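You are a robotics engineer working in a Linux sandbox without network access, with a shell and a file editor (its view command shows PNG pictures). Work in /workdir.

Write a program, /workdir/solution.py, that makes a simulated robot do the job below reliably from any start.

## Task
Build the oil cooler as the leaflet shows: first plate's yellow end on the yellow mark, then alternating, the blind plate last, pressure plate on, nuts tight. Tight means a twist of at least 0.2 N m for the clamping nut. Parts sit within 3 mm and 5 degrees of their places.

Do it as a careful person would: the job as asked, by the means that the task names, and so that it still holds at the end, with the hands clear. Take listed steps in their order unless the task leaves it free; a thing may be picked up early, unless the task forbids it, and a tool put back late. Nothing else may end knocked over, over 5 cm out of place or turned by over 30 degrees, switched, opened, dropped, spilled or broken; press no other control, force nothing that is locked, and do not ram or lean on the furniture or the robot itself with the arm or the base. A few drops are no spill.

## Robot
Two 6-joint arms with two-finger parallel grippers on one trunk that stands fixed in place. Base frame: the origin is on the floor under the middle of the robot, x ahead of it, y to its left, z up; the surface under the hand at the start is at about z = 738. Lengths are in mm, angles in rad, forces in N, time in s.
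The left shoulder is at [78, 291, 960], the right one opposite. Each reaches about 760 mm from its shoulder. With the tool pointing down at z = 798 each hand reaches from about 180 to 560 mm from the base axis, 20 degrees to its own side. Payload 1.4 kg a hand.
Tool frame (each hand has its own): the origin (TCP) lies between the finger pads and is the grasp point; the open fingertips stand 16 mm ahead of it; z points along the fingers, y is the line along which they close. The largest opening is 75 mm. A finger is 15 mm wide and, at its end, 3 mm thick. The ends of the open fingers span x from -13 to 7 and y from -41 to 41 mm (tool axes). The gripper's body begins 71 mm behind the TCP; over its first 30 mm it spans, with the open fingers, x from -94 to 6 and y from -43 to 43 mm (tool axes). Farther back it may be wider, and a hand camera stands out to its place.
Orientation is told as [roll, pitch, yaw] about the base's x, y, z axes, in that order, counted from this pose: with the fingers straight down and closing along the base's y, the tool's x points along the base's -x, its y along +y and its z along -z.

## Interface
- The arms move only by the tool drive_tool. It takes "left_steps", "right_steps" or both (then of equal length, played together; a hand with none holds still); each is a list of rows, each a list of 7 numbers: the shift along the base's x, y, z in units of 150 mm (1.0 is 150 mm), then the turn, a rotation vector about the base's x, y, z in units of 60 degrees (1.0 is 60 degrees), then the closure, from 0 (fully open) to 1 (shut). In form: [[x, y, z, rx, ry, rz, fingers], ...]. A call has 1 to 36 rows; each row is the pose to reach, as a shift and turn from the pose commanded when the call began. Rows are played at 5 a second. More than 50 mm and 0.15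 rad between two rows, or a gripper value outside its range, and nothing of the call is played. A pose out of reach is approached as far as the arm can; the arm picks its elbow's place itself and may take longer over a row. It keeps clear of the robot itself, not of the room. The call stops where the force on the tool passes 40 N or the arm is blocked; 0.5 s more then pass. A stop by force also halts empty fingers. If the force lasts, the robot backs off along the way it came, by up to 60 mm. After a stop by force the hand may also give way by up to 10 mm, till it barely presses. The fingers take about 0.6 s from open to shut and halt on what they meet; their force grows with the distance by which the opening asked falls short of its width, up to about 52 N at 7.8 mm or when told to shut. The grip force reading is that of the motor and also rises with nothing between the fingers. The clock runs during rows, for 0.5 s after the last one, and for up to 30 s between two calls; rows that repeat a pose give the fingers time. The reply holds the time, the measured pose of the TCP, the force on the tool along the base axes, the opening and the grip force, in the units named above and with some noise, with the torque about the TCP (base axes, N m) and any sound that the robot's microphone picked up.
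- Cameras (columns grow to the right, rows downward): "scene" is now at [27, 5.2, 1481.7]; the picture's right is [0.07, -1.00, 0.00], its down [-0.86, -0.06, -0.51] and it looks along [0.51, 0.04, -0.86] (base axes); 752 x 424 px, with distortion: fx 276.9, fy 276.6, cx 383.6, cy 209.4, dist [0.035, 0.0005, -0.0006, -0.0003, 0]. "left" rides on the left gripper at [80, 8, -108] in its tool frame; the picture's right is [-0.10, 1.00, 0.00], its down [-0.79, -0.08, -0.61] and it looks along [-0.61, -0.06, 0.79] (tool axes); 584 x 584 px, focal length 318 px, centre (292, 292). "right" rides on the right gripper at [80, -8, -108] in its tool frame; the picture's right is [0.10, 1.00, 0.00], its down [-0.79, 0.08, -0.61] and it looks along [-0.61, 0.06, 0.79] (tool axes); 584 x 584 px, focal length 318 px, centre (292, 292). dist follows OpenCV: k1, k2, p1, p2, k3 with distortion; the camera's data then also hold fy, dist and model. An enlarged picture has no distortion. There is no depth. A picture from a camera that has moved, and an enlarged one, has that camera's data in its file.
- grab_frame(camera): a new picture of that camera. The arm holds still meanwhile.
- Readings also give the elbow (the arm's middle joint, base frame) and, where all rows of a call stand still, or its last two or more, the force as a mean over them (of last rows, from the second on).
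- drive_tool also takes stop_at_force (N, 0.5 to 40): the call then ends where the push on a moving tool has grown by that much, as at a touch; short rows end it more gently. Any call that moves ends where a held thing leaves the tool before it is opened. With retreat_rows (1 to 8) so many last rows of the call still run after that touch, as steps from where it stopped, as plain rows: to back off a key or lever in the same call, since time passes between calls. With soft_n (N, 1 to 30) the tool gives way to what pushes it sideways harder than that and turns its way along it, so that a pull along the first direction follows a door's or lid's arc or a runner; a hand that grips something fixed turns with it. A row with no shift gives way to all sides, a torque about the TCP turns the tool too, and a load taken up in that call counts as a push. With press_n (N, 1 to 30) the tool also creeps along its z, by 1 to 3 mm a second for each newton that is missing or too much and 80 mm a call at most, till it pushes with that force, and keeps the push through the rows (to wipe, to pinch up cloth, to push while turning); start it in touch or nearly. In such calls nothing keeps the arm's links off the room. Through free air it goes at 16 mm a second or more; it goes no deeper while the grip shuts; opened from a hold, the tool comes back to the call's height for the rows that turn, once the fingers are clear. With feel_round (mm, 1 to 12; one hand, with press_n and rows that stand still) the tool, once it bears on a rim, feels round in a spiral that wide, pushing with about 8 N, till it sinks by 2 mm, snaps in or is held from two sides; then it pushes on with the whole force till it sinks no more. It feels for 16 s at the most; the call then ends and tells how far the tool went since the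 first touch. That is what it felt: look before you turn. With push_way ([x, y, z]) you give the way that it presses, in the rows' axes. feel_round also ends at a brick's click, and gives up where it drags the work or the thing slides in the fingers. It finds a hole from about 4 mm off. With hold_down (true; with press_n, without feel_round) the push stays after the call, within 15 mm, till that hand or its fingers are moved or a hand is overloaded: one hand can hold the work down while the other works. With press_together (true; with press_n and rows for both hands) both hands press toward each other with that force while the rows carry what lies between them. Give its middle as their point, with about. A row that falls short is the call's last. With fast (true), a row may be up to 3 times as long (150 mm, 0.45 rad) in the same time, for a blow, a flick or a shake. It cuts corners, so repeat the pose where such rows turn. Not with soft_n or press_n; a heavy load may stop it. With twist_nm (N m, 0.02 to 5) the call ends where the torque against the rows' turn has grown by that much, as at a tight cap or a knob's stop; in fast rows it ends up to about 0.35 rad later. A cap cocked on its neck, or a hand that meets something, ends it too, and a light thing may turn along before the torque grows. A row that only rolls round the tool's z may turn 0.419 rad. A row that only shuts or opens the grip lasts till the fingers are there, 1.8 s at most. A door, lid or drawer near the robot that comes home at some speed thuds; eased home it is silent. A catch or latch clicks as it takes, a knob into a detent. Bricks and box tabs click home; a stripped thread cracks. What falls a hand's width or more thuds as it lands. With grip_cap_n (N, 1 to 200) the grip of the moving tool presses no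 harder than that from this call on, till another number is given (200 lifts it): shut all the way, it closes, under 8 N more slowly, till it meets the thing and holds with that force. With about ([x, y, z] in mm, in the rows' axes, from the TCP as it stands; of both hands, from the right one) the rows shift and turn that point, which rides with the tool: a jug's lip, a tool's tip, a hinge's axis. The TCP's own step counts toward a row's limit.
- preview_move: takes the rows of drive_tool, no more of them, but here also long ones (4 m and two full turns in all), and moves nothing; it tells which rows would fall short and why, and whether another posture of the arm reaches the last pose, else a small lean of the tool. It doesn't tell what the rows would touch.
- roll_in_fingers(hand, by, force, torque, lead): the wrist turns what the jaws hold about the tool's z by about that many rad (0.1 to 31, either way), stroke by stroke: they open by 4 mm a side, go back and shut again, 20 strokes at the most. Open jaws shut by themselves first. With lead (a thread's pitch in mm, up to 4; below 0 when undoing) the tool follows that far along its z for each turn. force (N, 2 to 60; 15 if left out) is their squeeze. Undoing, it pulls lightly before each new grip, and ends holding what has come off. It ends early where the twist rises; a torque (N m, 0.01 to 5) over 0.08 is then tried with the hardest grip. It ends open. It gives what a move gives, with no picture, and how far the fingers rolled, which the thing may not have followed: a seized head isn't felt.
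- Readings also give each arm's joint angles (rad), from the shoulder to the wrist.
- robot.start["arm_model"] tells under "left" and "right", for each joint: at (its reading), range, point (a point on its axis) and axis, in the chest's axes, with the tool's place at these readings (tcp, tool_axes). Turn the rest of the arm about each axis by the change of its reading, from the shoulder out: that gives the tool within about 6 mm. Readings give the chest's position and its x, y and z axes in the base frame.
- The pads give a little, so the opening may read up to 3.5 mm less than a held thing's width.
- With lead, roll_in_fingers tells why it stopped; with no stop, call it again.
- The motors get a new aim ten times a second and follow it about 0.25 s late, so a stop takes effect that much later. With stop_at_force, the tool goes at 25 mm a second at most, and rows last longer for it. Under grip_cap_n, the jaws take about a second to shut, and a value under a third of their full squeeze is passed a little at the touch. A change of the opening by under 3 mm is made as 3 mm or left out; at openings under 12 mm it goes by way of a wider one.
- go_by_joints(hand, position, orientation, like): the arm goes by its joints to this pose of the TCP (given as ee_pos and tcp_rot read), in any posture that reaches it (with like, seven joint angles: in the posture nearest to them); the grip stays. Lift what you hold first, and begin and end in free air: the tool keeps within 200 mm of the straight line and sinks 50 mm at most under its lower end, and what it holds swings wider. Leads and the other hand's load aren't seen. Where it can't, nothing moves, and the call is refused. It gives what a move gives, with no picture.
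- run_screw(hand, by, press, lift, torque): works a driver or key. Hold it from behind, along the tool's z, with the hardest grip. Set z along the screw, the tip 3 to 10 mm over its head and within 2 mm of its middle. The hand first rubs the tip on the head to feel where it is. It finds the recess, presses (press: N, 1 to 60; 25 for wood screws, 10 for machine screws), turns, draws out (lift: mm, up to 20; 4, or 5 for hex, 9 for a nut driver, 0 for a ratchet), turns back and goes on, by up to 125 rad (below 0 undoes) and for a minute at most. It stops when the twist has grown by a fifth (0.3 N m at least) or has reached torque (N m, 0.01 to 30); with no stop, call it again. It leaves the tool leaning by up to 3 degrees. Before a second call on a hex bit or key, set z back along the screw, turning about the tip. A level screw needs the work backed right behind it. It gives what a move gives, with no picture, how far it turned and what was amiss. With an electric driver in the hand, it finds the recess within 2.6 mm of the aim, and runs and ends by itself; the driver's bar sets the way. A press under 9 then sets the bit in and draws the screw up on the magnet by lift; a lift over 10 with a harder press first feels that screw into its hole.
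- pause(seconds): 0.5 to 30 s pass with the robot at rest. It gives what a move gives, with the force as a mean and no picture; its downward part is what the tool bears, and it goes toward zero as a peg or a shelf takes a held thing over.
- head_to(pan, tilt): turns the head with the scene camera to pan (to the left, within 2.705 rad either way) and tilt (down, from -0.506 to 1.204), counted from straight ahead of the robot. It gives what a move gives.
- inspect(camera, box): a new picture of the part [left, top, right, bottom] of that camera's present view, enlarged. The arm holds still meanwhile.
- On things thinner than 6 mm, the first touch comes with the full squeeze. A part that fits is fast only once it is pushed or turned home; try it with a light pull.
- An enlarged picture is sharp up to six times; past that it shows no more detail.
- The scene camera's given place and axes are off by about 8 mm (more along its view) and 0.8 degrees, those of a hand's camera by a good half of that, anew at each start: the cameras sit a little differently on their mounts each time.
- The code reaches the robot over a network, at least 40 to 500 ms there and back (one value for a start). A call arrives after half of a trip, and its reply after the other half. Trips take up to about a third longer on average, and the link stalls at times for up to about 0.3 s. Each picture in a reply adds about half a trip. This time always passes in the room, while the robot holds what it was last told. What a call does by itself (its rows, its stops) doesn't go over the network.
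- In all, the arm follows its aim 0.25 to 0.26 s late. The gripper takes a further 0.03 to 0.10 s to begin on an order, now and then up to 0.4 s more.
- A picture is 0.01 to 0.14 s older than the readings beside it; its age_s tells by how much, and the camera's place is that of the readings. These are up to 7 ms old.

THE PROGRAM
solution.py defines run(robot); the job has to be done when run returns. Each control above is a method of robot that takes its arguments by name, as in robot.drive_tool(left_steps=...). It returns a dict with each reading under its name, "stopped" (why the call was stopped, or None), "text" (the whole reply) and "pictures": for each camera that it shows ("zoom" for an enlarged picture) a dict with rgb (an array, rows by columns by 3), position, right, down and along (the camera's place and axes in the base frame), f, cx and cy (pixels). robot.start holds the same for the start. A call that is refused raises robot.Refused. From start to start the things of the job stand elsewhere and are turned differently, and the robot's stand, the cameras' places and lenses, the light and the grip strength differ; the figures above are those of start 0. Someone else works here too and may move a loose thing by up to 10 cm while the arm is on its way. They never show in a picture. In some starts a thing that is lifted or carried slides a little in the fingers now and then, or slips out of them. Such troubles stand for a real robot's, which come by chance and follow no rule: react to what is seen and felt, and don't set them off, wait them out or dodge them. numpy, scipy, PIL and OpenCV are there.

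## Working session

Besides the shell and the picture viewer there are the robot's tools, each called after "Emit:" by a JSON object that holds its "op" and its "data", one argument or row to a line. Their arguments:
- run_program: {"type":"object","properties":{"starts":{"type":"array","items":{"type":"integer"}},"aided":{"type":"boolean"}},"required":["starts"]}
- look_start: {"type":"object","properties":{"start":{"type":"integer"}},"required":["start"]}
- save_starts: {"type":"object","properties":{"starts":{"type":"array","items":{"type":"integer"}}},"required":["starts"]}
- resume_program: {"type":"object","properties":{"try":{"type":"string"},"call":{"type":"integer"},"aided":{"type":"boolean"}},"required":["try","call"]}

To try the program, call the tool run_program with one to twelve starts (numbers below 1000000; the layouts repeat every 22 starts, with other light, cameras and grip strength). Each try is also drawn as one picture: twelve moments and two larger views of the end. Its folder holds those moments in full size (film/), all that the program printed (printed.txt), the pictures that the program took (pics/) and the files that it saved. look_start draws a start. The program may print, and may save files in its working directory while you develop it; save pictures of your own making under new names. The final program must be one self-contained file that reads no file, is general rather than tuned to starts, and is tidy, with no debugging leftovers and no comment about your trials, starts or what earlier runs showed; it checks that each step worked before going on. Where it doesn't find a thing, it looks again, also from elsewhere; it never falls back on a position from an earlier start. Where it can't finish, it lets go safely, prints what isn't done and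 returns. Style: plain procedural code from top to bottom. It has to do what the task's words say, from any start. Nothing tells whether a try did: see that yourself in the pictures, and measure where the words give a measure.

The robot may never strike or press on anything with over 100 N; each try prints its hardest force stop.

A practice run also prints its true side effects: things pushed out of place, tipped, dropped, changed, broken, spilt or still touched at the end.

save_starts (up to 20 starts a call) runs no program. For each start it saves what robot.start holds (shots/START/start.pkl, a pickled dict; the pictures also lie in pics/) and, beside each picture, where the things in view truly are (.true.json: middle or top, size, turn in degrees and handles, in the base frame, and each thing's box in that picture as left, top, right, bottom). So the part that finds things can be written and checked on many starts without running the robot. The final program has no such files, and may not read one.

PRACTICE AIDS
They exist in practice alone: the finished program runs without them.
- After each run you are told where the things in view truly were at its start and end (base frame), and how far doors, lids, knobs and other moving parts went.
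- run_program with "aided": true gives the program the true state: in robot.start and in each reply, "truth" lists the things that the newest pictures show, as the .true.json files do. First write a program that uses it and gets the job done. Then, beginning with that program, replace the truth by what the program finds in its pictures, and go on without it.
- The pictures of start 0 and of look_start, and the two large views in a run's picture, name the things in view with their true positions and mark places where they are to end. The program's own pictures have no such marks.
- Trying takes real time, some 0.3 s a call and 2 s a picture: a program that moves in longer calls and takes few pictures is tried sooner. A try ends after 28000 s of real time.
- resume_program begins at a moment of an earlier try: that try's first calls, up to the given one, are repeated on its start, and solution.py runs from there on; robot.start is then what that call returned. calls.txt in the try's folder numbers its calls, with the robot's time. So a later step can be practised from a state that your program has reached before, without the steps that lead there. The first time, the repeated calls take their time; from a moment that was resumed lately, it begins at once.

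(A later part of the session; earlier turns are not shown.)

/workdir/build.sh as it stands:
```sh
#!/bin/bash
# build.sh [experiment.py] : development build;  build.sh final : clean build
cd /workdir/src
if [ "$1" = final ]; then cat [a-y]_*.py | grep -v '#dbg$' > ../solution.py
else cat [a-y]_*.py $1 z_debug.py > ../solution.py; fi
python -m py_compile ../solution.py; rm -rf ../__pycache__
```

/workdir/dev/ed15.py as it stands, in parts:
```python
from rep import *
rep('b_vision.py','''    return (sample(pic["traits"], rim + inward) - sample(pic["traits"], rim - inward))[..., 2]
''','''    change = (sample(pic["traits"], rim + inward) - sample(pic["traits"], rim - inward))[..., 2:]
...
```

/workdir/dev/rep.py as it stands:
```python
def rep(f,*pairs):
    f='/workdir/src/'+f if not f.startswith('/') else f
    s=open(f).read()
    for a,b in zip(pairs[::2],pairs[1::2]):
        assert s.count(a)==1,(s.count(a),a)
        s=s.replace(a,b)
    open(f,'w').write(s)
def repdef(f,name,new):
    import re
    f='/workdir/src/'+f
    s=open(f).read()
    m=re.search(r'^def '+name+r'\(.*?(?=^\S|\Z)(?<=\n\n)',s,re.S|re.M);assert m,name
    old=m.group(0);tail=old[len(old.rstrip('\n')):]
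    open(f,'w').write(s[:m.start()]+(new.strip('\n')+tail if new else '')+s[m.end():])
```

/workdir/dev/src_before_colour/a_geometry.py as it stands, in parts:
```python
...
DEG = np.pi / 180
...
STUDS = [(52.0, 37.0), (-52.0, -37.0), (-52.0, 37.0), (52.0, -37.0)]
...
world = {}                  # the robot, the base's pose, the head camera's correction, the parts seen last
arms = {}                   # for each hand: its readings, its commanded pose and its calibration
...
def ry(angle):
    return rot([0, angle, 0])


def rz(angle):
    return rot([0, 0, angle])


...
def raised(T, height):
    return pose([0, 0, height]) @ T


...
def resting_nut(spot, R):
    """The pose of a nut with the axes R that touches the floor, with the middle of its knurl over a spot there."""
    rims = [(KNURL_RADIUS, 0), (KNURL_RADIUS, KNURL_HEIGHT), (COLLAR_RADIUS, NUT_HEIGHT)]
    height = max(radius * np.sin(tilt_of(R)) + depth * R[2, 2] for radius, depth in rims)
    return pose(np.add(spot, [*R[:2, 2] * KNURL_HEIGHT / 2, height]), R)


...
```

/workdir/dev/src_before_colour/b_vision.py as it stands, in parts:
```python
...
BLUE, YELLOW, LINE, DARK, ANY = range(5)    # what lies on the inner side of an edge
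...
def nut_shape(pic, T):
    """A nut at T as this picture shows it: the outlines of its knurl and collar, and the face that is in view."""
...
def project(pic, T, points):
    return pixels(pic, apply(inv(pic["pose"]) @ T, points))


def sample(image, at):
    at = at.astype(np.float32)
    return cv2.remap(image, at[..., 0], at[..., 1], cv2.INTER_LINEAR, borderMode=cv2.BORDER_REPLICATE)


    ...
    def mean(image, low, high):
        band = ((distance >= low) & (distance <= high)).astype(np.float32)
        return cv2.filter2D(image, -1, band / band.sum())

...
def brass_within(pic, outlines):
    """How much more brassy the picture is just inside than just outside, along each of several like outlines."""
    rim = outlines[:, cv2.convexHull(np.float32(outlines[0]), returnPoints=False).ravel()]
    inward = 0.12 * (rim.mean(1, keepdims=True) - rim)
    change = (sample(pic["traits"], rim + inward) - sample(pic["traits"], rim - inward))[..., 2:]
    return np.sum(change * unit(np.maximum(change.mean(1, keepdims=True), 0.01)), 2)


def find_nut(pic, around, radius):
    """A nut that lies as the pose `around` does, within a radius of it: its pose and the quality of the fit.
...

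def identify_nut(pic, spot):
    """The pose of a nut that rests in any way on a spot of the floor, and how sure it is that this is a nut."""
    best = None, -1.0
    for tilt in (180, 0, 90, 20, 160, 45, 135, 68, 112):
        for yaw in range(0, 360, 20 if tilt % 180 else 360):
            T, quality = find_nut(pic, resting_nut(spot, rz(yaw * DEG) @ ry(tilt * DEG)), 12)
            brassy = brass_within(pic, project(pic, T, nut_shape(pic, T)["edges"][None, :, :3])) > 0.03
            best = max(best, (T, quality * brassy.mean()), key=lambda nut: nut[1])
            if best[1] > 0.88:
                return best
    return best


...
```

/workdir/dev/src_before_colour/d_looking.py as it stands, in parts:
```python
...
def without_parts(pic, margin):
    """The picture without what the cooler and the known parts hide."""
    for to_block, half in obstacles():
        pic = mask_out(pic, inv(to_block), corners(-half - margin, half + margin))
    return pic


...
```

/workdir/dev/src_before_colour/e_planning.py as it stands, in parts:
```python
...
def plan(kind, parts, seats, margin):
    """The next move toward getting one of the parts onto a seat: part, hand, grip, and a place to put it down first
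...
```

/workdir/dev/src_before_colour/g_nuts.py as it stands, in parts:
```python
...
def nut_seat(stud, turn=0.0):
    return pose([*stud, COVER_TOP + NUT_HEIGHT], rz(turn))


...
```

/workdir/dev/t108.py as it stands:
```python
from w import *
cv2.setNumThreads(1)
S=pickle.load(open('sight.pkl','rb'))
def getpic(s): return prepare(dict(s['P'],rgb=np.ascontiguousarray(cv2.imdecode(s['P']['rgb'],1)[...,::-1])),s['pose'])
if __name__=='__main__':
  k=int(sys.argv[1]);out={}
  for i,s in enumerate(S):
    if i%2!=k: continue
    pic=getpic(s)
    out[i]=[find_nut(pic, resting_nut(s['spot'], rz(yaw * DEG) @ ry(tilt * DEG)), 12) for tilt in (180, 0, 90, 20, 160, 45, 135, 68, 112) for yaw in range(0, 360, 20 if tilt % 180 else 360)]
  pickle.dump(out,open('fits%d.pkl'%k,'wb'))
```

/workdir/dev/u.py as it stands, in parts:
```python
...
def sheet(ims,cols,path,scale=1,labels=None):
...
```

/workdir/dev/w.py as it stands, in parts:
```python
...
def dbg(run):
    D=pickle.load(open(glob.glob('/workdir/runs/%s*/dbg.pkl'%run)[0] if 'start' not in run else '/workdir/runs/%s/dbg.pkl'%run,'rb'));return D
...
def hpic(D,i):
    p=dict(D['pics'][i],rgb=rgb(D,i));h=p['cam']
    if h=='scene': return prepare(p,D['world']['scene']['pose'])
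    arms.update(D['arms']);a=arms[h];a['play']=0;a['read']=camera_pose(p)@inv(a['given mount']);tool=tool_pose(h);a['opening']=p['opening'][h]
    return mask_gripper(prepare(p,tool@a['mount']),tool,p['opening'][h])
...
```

```bash
cd /workdir/dev && cat > ed17.py <<'E'
from rep import *
repdef('b_vision.py','identify_nut','''
def nut_likeness(pic, T):
    """How much the thing at T looks like a nut: by the brass within its outline, or by its black bore."""
    edges = nut_shape(pic, T)["edges"]
    brassy = np.mean(brass_within(pic, project(pic, T, edges[None, :, :3])) > 0.03)
    bore = project(pic, T, edges[None, edges[:, 6] == DARK, :3])
    if not bore.size:
        return brassy ** 2
    hole, ring = [sample(pic["image"], size * bore + (1 - size) * bore.mean(1))[..., 0].mean() for size in (0.4, 1.6)]
    return max(brassy, 1 - (hole + 3) / (ring + 3))


def identify_nut(pic, spot):
    """The pose of a nut that rests in any way on a spot of the floor, and how sure it is that this is a nut."""
    best = None, -1.0
    for tilt in (180, 0, 90, 20, 160, 45, 135, 68, 112):
        for yaw in range(0, 360, 20 if tilt % 180 else 360):
            T, quality = find_nut(pic, resting_nut(spot, rz(yaw * DEG) @ ry(tilt * DEG)), 12)
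            best = max(best, (T, quality * nut_likeness(pic, T)), key=lambda nut: nut[1])
            if best[1] > 0.88:
                return best
    return best
''')
E
python ed17.py; cat > t112.py <<'E'
from w import *
for d in sorted(glob.glob('/workdir/runs/045*')):
    run=d.split('/')[-1];D=dbg(run);world.update(D['world']);arms.update(D['arms']);seen=set()
    for sv in [t for t in D['trace'] if t['tag']=='survey']:
        world.update(parts=dict(sv['parts'],nut=[]),top=sv['top'])
        new=[c for c in sv['true'] if c not in seen and 700<c[2]<800]
        if not new: continue
        views=[(m,without_parts(hpic(D,sv['first']+i),-2)) for i,m in enumerate(sv['middles'])]
        found={f.__name__:[(k,r,T[:2,3]) for k,(m,p) in enumerate(views) for r,T in enumerate(f(p,raised(m,h),(230,220),12))] for f,h in ((search_bores,16),(search_brass,10))}
        for c in new:
            seen.add(c);print(run,c,sv['true'][c]['tilt'],[(n,[(k,r) for k,r,p in F if norm(p-c[:2])<14]) for n,F in found.items()],len(found['search_brass']))
E
python t112.py
```

```text
045_start12 (445.0, 446.0, 746.0) 0 [('search_bores', [(1, 1)]), ('search_brass', [(1, 3)])] 26
045_start12 (546.0, 462.0, 746.0) 0 [('search_bores', [(1, 0)]), ('search_brass', [(1, 4)])] 26
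045_start12 (412.0, -314.0, 746.0) 0 [('search_bores', [(2, 0)]), ('search_brass', [(2, 0)])] 26
045_start12 (682.0, -325.0, 746.0) 0 [('search_bores', [(2, 1)]), ('search_brass', [(2, 1)])] 26
045_start12 (398.0, 408.0, 746.0) 180 [('search_bores', [(1, 1), (4, 0)]), ('search_brass', [(1, 5), (4, 3)])] 52
045_start12 (561.0, 204.0, 746.0) 180 [('search_bores', [(0, 0), (1, 0), (3, 0), (4, 1)]), ('search_brass', [(0, 0), (1, 6), (3, 2), (4, 2)])] 51
045_start14 (375.0, 456.0, 754.0) 0 [('search_bores', [(1, 0)]), ('search_brass', [(1, 2)])] 31
045_start14 (664.0, 460.0, 754.0) 0 [('search_bores', [(1, 1)]), ('search_brass', [(1, 3)])] 31
045_start14 (349.0, -310.0, 754.0) 0 [('search_bores', [(2, 0)]), ('search_brass', [(2, 1)])] 31
045_start14 (556.0, -343.0, 754.0) 0 [('search_bores', [(2, 1)]), ('search_brass', [(2, 0)])] 31
045_start327 (535.0, 505.0, 753.0) 0 [('search_bores', [(1, 0)]), ('search_brass', [(1, 3)])] 30
045_start327 (636.0, 490.0, 753.0) 0 [('search_bores', [(1, 1)]), ('search_brass', [(1, 4)])] 30
045_start327 (346.0, -263.0, 753.0) 0 [('search_bores', [(2, 0)]), ('search_brass', [(2, 1)])] 30
045_start327 (522.0, -263.0, 753.0) 0 [('search_bores', [(2, 1)]), ('search_brass', [(2, 0)])] 30
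045_start327 (537.0, 480.0, 753.0) 180 [('search_bores', [(1, 0), (4, 0)]), ('search_brass', [(1, 3), (4, 2)])] 58
045_start327 (514.0, 453.0, 753.0) 0 [('search_bores', [(1, 0), (4, 0)]), ('search_brass', [(1, 3), (4, 2)])] 61
045_start327 (444.0, 500.0, 753.0) 0 [('search_bores', [(1, 0), (4, 0)]), ('search_brass', [(1, 3), (4, 2)])] 60
045_start332 (433.0, 477.0, 752.0) 0 [('search_bores', [(1, 0)]), ('search_brass', [(1, 3)])] 26
045_start332 (494.0, 499.0, 752.0) 0 [('search_bores', [(1, 1)]), ('search_brass', [(1, 4)])] 26
045_start332 (414.0, -295.0, 752.0) 0 [('search_bores', [(2, 0)]), ('search_brass', [(2, 1)])] 26
045_start332 (525.0, -319.0, 752.0) 0 [('search_bores', [(2, 1)]), ('search_brass', [(2, 0)])] 26
045_start332 (384.0, 428.0, 752.0) 180 [('search_bores', [(1, 1), (4, 1)]), ('search_brass', [(1, 4), (4, 10)])] 58
045_start332 (435.0, -148.0, 752.0) 0 [('search_bores', [(2, 0), (6, 0)]), ('search_brass', [(2, 0), (6, 0)])] 51
045_start332 (356.0, 423.0, 752.0) 0 [('search_bores', [(1, 0), (4, 0)]), ('search_brass', [(1, 3)])] 49
045_start333 (390.0, 506.0, 747.0) 0 [('search_bores', [(1, 0)]), ('search_brass', [(1, 3)])] 22
045_start333 (531.0, 533.0, 747.0) 0 [('search_bores', [(1, 1)]), ('search_brass', [(1, 4)])] 22
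045_start333 (551.0, -292.0, 747.0) 0 [('search_bores', [(2, 0)]), ('search_brass', [(2, 1)])] 22
045_start333 (648.0, -261.0, 747.0) 0 [('search_bores', [(2, 1)]), ('search_brass', [(2, 0)])] 22
045_start333 (362.0, 452.0, 747.0) 180 [('search_bores', [(1, 1), (4, 1)]), ('search_brass', [(1, 4)])] 48
045_start333 (451.0, -302.0, 747.0) 0 [('search_bores', [(2, 0), (6, 0)]), ('search_brass', [(2, 1), (6, 3)])] 43
045_start333 (399.0, -133.0, 747.0) 0 [('search_bores', [(2, 0), (6, 0)]), ('search_brass', [(2, 3)])] 44
045_start345 (359.0, 418.0, 738.0) 0 [('search_bores', [(1, 0)]), ('search_brass', [(1, 0)])] 9
045_start345 (524.0, 415.0, 738.0) 0 [('search_bores', [(1, 1)]), ('search_brass', [(1, 1)])] 9
045_start345 (449.0, -363.0, 738.0) 0 [('search_bores', [(2, 0)]), ('search_brass', [(2, 0)])] 9
045_start345 (548.0, -362.0, 738.0) 0 [('search_bores', [(2, 1)]), ('search_brass', [(2, 1)])] 9
045_start345 (412.0, 364.0, 743.0) 90 [('search_bores', []), ('search_brass', [(1, 0), (4, 2)])] 39
045_start345 (392.0, -315.0, 738.0) 180 [('search_bores', [(2, 1), (6, 1)]), ('search_brass', [(2, 0), (6, 1)])] 30
045_start345 (388.0, -355.0, 738.0) 0 [('search_bores', [(2, 0), (6, 0)]), ('search_brass', [(2, 0), (6, 0)])] 28
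045_start345 (481.0, 565.0, 743.0) 90 [('search_bores', []), ('search_brass', [(1, 2), (4, 0)])] 37
045_start345 (403.0, 293.0, 738.0) 0 [('search_bores', [(1, 0), (4, 0)]), ('search_brass', [(1, 0)])] 26
045_start349 (535.0, 505.0, 753.0) 0 [('search_bores', [(1, 0)]), ('search_brass', [(1, 0)])] 24
045_start349 (636.0, 490.0, 753.0) 0 [('search_bores', [(1, 1)]), ('search_brass', [(1, 1)])] 24
045_start349 (346.0, -263.0, 753.0) 0 [('search_bores', [(2, 0)]), ('search_brass', [(2, 1)])] 24
045_start349 (522.0, -263.0, 753.0) 0 [('search_bores', [(2, 1)]), ('search_brass', [(2, 0)])] 24
```

```bash
cd /workdir/dev && cat > t113.py <<'E'
from t109 import *
D=dbg('041_start201');world.update(D['world']);arms.update(D['arms'])
for i in (92,93,94,95,106,107,117):
    T,q=identify_nut(getpic(S[i]),S[i]['spot']);print(i,T[:3,3],q)
    if i==107: N=T
world['parts']['nut']=[dict(pose=N,blind=False)]
print(world['studs taken'])
for stud in STUDS:
    seats = [nut_seat(stud, turn * DEG) for turn in range(0, 360, 15)]
    for m in (4,1,0):
        way=plan('nut',world['parts']['nut'],seats,m);print(stud,m,way and (way[1],way[3] is None))
        if way: break
p=S[107]['p'];sheet([rgb(D,p),cv2.imread('../runs/041_start201/clutter.png')[...,::-1].transpose(1,0,2)[::-1,::-1]],1,'a.png',1)
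E
python t113.py; grep -n "TROUBLE\|STOPPED" ../runs/045_start12/notes.txt | cut -c1-200
```

```text
92 [390.63 506.21 753.86] 0.9335882067680359
93 [530.92 532.05 754.06] 0.9287391901016235
94 [ 550.19 -293.15  753.63] 0.9276927709579468
95 [ 644.22 -261.06  756.67] 0.8835524916648865
106 [530.33  84.72 853.56] 0.8825638294219971
107 [ 575.31 -348.77  754.34] 0.9494352340698242
117 [521.79 188.61 850.15] 0.8720505198706751
[(52.0, -37.0), (-52.0, -37.0)]
(52.0, 37.0) 4 ('right', True)
(-52.0, -37.0) 4 ('right', True)
(-52.0, 37.0) 4 ('right', True)
(52.0, -37.0) 4 ('right', False)
170:[c290 p93 567s] TROUBLE the plate has left the fingers (((524.00, 66.00, 799.00), -88.00, 0), ((524.00, 66.00, 795.00), 92.00, 0), ((526.00, 66.00, 792.00), -88.00, 0), ((529.00, 305.00, 761.00), 
187:[c320 p106 621s] STOPPED left time_s: 604.6
210:[c320 p106 621s] TROUBLE the left arm was stopped: stopped in row 5 (left hand): the held thing left the tool; the commanded pose is now the measured one (((524.00, 66.00, 799.00), -88.00, 0), ((5
258:[c407 p135 794s] STOPPED left time_s: 765.3
280:[c407 p135 794s] TROUBLE the left arm was stopped: stopped in row 6 (left hand): the held thing left the tool; the commanded pose is now the measured one (((524.00, 66.00, 799.00), -88.00, 0), ((5
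314:[c483 p156 921s] TROUBLE the fingers did not get down beside the plate (((524.00, 66.00, 799.00), -88.00, 0), ((524.00, 66.00, 795.00), 92.00, 0), ((525.00, 66.00, 792.00), -88.00, 0), ((526.00, 6
337:[c525 p172 1017s] STOPPED left time_s: 969.3
359:[c525 p172 1017s] TROUBLE the left arm was stopped: stopped in row 3 (left hand): the held thing left the tool; the commanded pose is now the measured one (((524.00, 66.00, 799.00), -88.00, 0), ((
396:[c585 p195 1145s] STOPPED left time_s: 1070.9
441:[c695 p208 1244s] TROUBLE FORCED DROP nut (((524.00, 66.00, 799.00), -88.00, 0), ((524.00, 66.00, 795.00), 92.00, 0), ((525.00, 66.00, 792.00), -88.00, 0), ((526.00, 66.00, 815.00), -88.00, 0), ((
442:[c703 p211 1254s] STOPPED left time_s: 1228.2
464:[c703 p211 1254s] TROUBLE the left arm was stopped: the pose was not reached (((524.00, 66.00, 799.00), -88.00, 0), ((524.00, 66.00, 795.00), 92.00, 0), ((525.00, 66.00, 792.00), -88.00, 0), ((526
479:[c761 p239 1395s] STOPPED left time_s: 1341.8
502:[c761 p239 1395s] TROUBLE the left arm was stopped: stopped in row 14 (left hand): the held thing left the tool; the commanded pose is now the measured one (((524.00, 66.00, 799.00), -88.00, 0), (
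547:[c1009 p277 1708s] TROUBLE the fingers did not get down beside the nut (((524.00, 66.00, 799.00), -88.00, 0), ((524.00, 66.00, 795.00), 92.00, 0), ((525.00, 66.00, 792.00), -88.00, 0), ((526.00, 6
574:[c1209 p300 1916s] TROUBLE the fingers did not get down beside the nut (((524.00, 66.00, 799.00), -88.00, 0), ((524.00, 66.00, 795.00), 92.00, 0), ((525.00, 66.00, 792.00), -88.00, 0), ((526.00, 6
600:[c1400 p322 2109s] TROUBLE the fingers did not get down beside the nut (((524.00, 66.00, 799.00), -88.00, 0), ((524.00, 66.00, 795.00), 92.00, 0), ((525.00, 66.00, 792.00), -88.00, 0), ((526.00, 6
627:[c1608 p349 2354s] TROUBLE the fingers did not get down beside the nut (((524.00, 66.00, 799.00), -88.00, 0), ((524.00, 66.00, 795.00), 92.00, 0), ((525.00, 66.00, 792.00), -88.00, 0), ((526.00, 6
654:[c1818 p376 2590s] TROUBLE the fingers did not get down beside the nut (((524.00, 66.00, 799.00), -88.00, 0), ((524.00, 66.00, 795.00), 92.00, 0), ((525.00, 66.00, 792.00), -88.00, 0), ((526.00, 6
681:[c2028 p403 2821s] TROUBLE the fingers did not get down beside the nut (((524.00, 66.00, 799.00), -88.00, 0), ((524.00, 66.00, 795.00), 92.00, 0), ((525.00, 66.00, 792.00), -88.00, 0), ((526.00, 6
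708:[c2238 p430 3046s] TROUBLE the fingers did not get down beside the nut (((524.00, 66.00, 799.00), -88.00, 0), ((524.00, 66.00, 795.00), 92.00, 0), ((525.00, 66.00, 792.00), -88.00, 0), ((526.00, 6
735:[c2448 p457 3283s] TROUBLE the fingers did not get down beside the nut (((524.00, 66.00, 799.00), -88.00, 0), ((524.00, 66.00, 795.00), 92.00, 0), ((525.00, 66.00, 792.00), -88.00, 0), ((526.00, 6
762:[c2658 p484 3510s] TROUBLE the fingers did not get down beside the nut (((524.00, 66.00, 799.00), -88.00, 0), ((524.00, 66.00, 795.00), 92.00, 0), ((525.00, 66.00, 792.00), -88.00, 0), ((526.00, 6
789:[c2868 p511 3735s] TROUBLE the fingers did not get down beside the nut (((524.00, 66.00, 799.00), -88.00, 0), ((524.00, 66.00, 795.00), 92.00, 0), ((525.00, 66.00, 792.00), -88.00, 0), ((526.00, 6
```

View /workdir/dev/a.png

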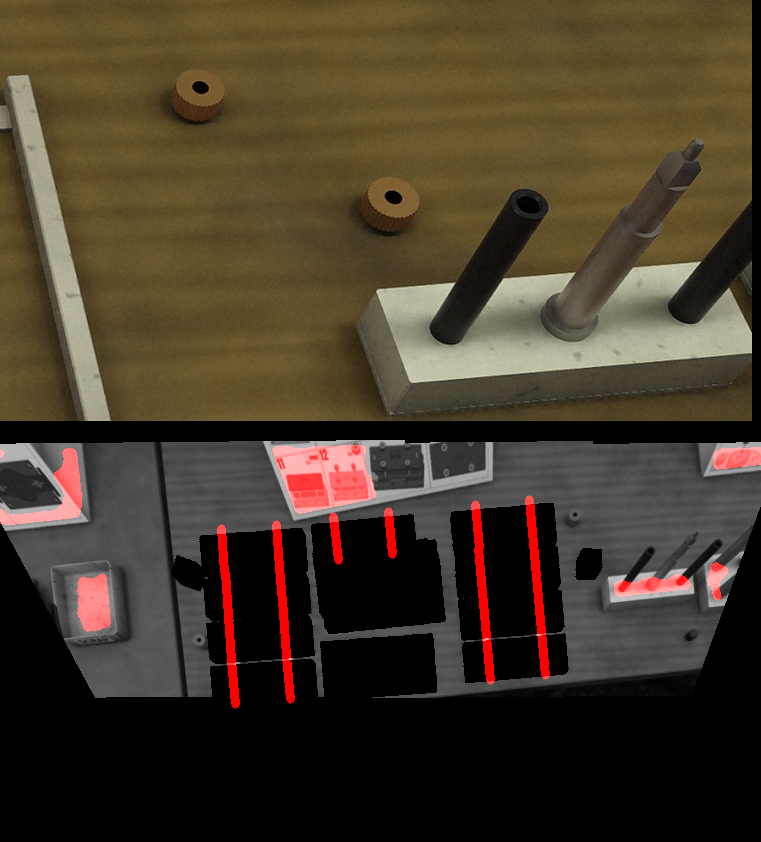

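```bash
cd /workdir/dev && sed -n 281,314p ../runs/045_start12/notes.txt | cut -c1-260; sed -n 435,463p ../runs/045_start12/notes.txt | grep -v "^right\|^chest\|^head" | cut -c1-400
```

```text
[c414 p139 826s] true nut (445.00, 446.00, 746.00) 0 [445.   445.56 753.43  -0.17   0.13  -0.01] 0.86
[c415 p140 827s] true nut (546.00, 462.00, 746.00) 0 [544.99 460.89 753.6   -0.21   0.16  -0.01] 0.83
[c416 p141 828s] true nut (412.00, -314.00, 746.00) 0 [ 410.98 -313.51  753.      0.12    0.08   -0.  ] 0.84
[c417 p142 829s] true nut (682.00, -325.00, 746.00) 0 [ 679.91 -325.33  753.59    0.05    0.18   -0.02] 0.88
[c417 p142 829s] SURVEY ((plate, (([ 387.22 -163.9   753.62    0.02    0.03  -95.73], False), ([642.88  64.98 753.41  -0.05  -0.04  98.35], True))), (cover, (([375.77  53.05 745.04  -0.15   0.08  89.21], False))), (nut, (([445.   445.56 753.43  -0.17   0.13  -
[c418 p143 833s] base [ 0.07  0.28  0.25  0.12 -0.09  0.07] 0.86
[c418 p143 833s] SEATED? [ 0.3  -2.41  0.57 -0.47  0.36  0.36] 0.44 0.86 (((526.00, 66.00, 815.00), -88.00, 0))
[c418 p143 834s] PLAN plate [ 0.  0. 30.] [ 387.22 -163.9   753.62    0.02    0.03  -95.73] left [ -5.48   0.     6.06 180.    31.   180.  ] 
[c420 p144 838s] base [-3.2   0.01 -0.86 -0.08  0.44 -0.34] 0.81
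[c423 p145 841s] base [-0.68 -0.3  -0.57 -0.12  0.37 -0.12] 0.75
[c425 p146 845s] lying plate [-0.75  1.62 -0.16  0.07 -0.37  0.08] 0.92
[c428 p147 848s] lying plate [ 0.17 -0.78  0.1   0.05 -0.11 -0.08] 0.82
[c431 p147 851s] down [0.49 0.77 0.21] 24.03
[c432 p147 853s] shut 57.00 58.00
[c434 p148 858s] held plate [-0.02  0.04  0.19  0.09  0.08 -0.01] 0.72 57.00
[c436 p149 865s] held plate [ 0.19 -0.04 -0.16 -0.2  -0.06 -0.07] 0.79 57.00
[c437 p149 868s] hover [0.51 0.8  0.2 ] 24.41 0.00 0
[c439 p150 872s] held plate [-0.02 -0.01  0.    0.13  0.01 -0.01] 0.76 57.00
[c439 p150 872s] on pins 0.22 [-1.24  0.44  2.76  0.14 -0.1   0.15]
[c440 p150 875s] low 6.38 [0.39 2.21 0.25]
[c444 p151 880s] base [-0.65  0.27  0.12  0.04  0.15 -0.22] 0.81
[c444 p151 880s] SEATED? [ 0.96 -0.64 -0.57 -0.02 -0.47  0.27] 0.90 0.45 (((524.00, 66.00, 819.00), 92.00, 0))
[c444 p151 880s] CHECKPOINT 9
[c444 p151 883s] PLAN plate [ 0.  0. 34.] [642.88  64.98 753.41  -0.05  -0.04  98.35] left [  96.85  -15.4     1.23 -165.14  -19.38  174.97] [526.19 305.94 753.5    0.     0.    93.88]
[c446 p152 889s] lying plate [-3.11  1.7  -0.47 -0.01  0.06 -0.44] 0.95
[c448 p153 891s] lying plate [ 1.41 -0.97  0.06 -0.05  0.04  0.04] 0.94
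[c452 p153 894s] down [2.12 3.35 0.14] 7.65
[c455 p154 897s] lying plate [ 0.19 -0.93  0.8  -0.02 -0.03 -0.43] 0.94
[c466 p154 906s] down [3.79 2.53 0.4 ] 5.25
[c468 p155 908s] lying plate [-1.05 -0.95 -0.36 -0.05 -0.06 -0.64] 0.94
[c475 p155 914s] down [1.14 3.7  0.51] 1.93
[c477 p156 916s] lying plate [ 0.26 -1.33 -0.08 -0.06 -0.04  1.94] 0.94
[c483 p156 921s] down [1.99 3.58 0.41] 7.94
[c483 p156 921s] TROUBLE the fingers did not get down beside the plate (((524.00, 66.00, 799.00), -88.00, 0), ((524.00, 66.00, 795.00), 92.00, 0), ((525.00, 66.00, 792.00), -88.00, 0), ((526.00, 67.00, 815.00), -88.00, 0), ((525.00, 66.00, 803.00), 92.00, 0), 
[c668 p206 1220s] lying nut [ 0.03 -0.05  0.02  0.02  0.13  0.01] 0.92
[c677 p206 1227s] down [3.72 0.78 0.63] 217.75
[c679 p207 1229s] lying nut [ 0.17 -0.06 -0.07  0.07 -0.1   0.02] 0.93
[c689 p207 1236s] down [1.44 0.2  0.36] 218.08
[c690 p207 1238s] shut 24.80 26.00
[c692 p208 1240s] held nut [ 1.28 -0.88 -0.07  0.09  0.1   0.08] 1.00 24.80
[c695 p208 1244s] TROUBLE FORCED DROP nut (((524.00, 66.00, 799.00), -88.00, 0), ((524.00, 66.00, 795.00), 92.00, 0), ((525.00, 66.00, 792.00), -88.00, 0), ((526.00, 66.00, 815.00), -88.00, 0), ((525.00, 66.00, 803.00), 92.00, 0), ((526.00, 67.00, 807.00), -88.00, 0), ((524.00, 66.00, 811.00), 92.00, 0), ((524.00, 66.00, 819.00), 92.00, 0), ((524.00, 66.00, 823.00), -88.00, 0), ((525.00, 66.00, 84
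[c703 p211 1254s] STOPPED left time_s: 1228.2
left_ee_pos: [539.0, 125.1, 921.9]
left_tcp_rot: [0.284, 0.112, -1.349]
left_ft_force: [-4.1, 2.6, 0.0]
left_torque: [-0.05, -0.04, 0.04]
left_gripper_width: 10.0
left_grasp_force: 0.0
left_joint angles: [0.501, 1.133, 0.0, 0.37, 1.494, 1.84, -0.883]
left_elbow: [287.0, 175.9, 1071.9]
left hand out of reach, approached as far as the arm can: row 16 (row 16: joint 4 at its end (1 is at the shoulder); short by 12.0 mm and 0.035 rad)
left joints allow a turn about the tool's z of: [1.047, 0.0]
```

```bash
cd /workdir && ./build.sh && awk 'length>120 && !/#dbg$/' src/[a-y]_*.py | head; cat dev/m.py | head -40; cat dev/t104.py
```

```text
# margins of runs
import re,glob,sys,numpy as np
def arr(s): return np.array(s.split(),float)
for d in sorted(sum([glob.glob('/workdir/runs/%s*'%r) for r in sys.argv[1:]],[])):
    try: N=open(d+'/notes.txt').read()
    except: continue
    def low(pat,n=2):
        v=sorted((float(m[1]),int(m[0])) for m in re.findall(r' p(\d+) \d+s\] '+pat,N));return ' '.join('%.2f(p%d)'%x for x in v[:n])
    print('==',d[14:],re.findall(r'\[c.*END.*',N),'hovers',N.count('] hover'),'nut at',N.count('] nut at'),'plans',N.count('] PLAN'),'downs',N.count('] down'),'lying',N.count('] lying'),'gaps',N.count('] GAP'),'sounds',N.count('SOUND'))
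    print('   base',low(r'base \[.*\] ([\d.]+)',3),'| lying',low(r'lying \w+ \[.*\] ([\d.]+)'),'| held',low(r'held \w+ \[.*\] ([\d.]+)'),'| seated',low(r'SEATED\? \[.*\] ([\d.]+)',1),'| view',low(r'view \w+ ([\d.]+)',1),'| fingers',low(r'fingers \w+ \[.*\] ([\d.]+)',1))
    B=np.array([arr(m) for m in re.findall(r'\] base \[(.*)\]',N)]);S=np.array([arr(m) for m in re.findall(r'SEATED\? \[(.*?)\]',N)])
    P=[(float(a),arr(b)) for a,b in re.findall(r'on pins ([\d.]+) \[(.*)\]',N)]
    if len(S): print('   base off',np.abs(B).max(0).round(1),'seat off',np.abs(S).max(0).round(1),'on pins moved',[round(a,1) for a,b in P])
    for l in re.findall(r'\[c.*(?:TROUBLE|Error)[^(]*',N): print('   ',l[:150])
from w import *
np.set_printoptions(precision=1)
for run in sys.argv[1:]:
    D=dbg(run);arms.update(D['arms']);print('==',run)
    stops=[(i+1,[h for h in SIDE if h+'_steps' in k][0],(r['stopped'] or '')[-90:-45],[l for l in r['text'].split('\n') if 'out of reach' in l]) for i,(n,k,r) in enumerate(D['calls']) if n=='drive_tool' and (r['stopped'] or 'out of reach' in r['text'])]
    edges=[50]+[s[0] for s in stops]+[10**6]
    for j,(a,b) in enumerate(zip(edges,edges[1:])):
        out=[]
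        for h in SIDE:
            E=[]
            for t in D['trace']:
                if t['tag']=='follow' and t['hand']==h and a<t['call']<b and not t['load']:
                    c=D['calls'][t['call']-1][2]
                    E.append(c[h+'_ee_pos']-forward(h,as_read(h,t['q'])+t['bias'])[:3,3])
            out.append((h,len(E),np.median(E[:60],0) if E else None))
        print('  ',*[x for o in out for x in o]);
        if j<len(stops): print(stops[j])
```

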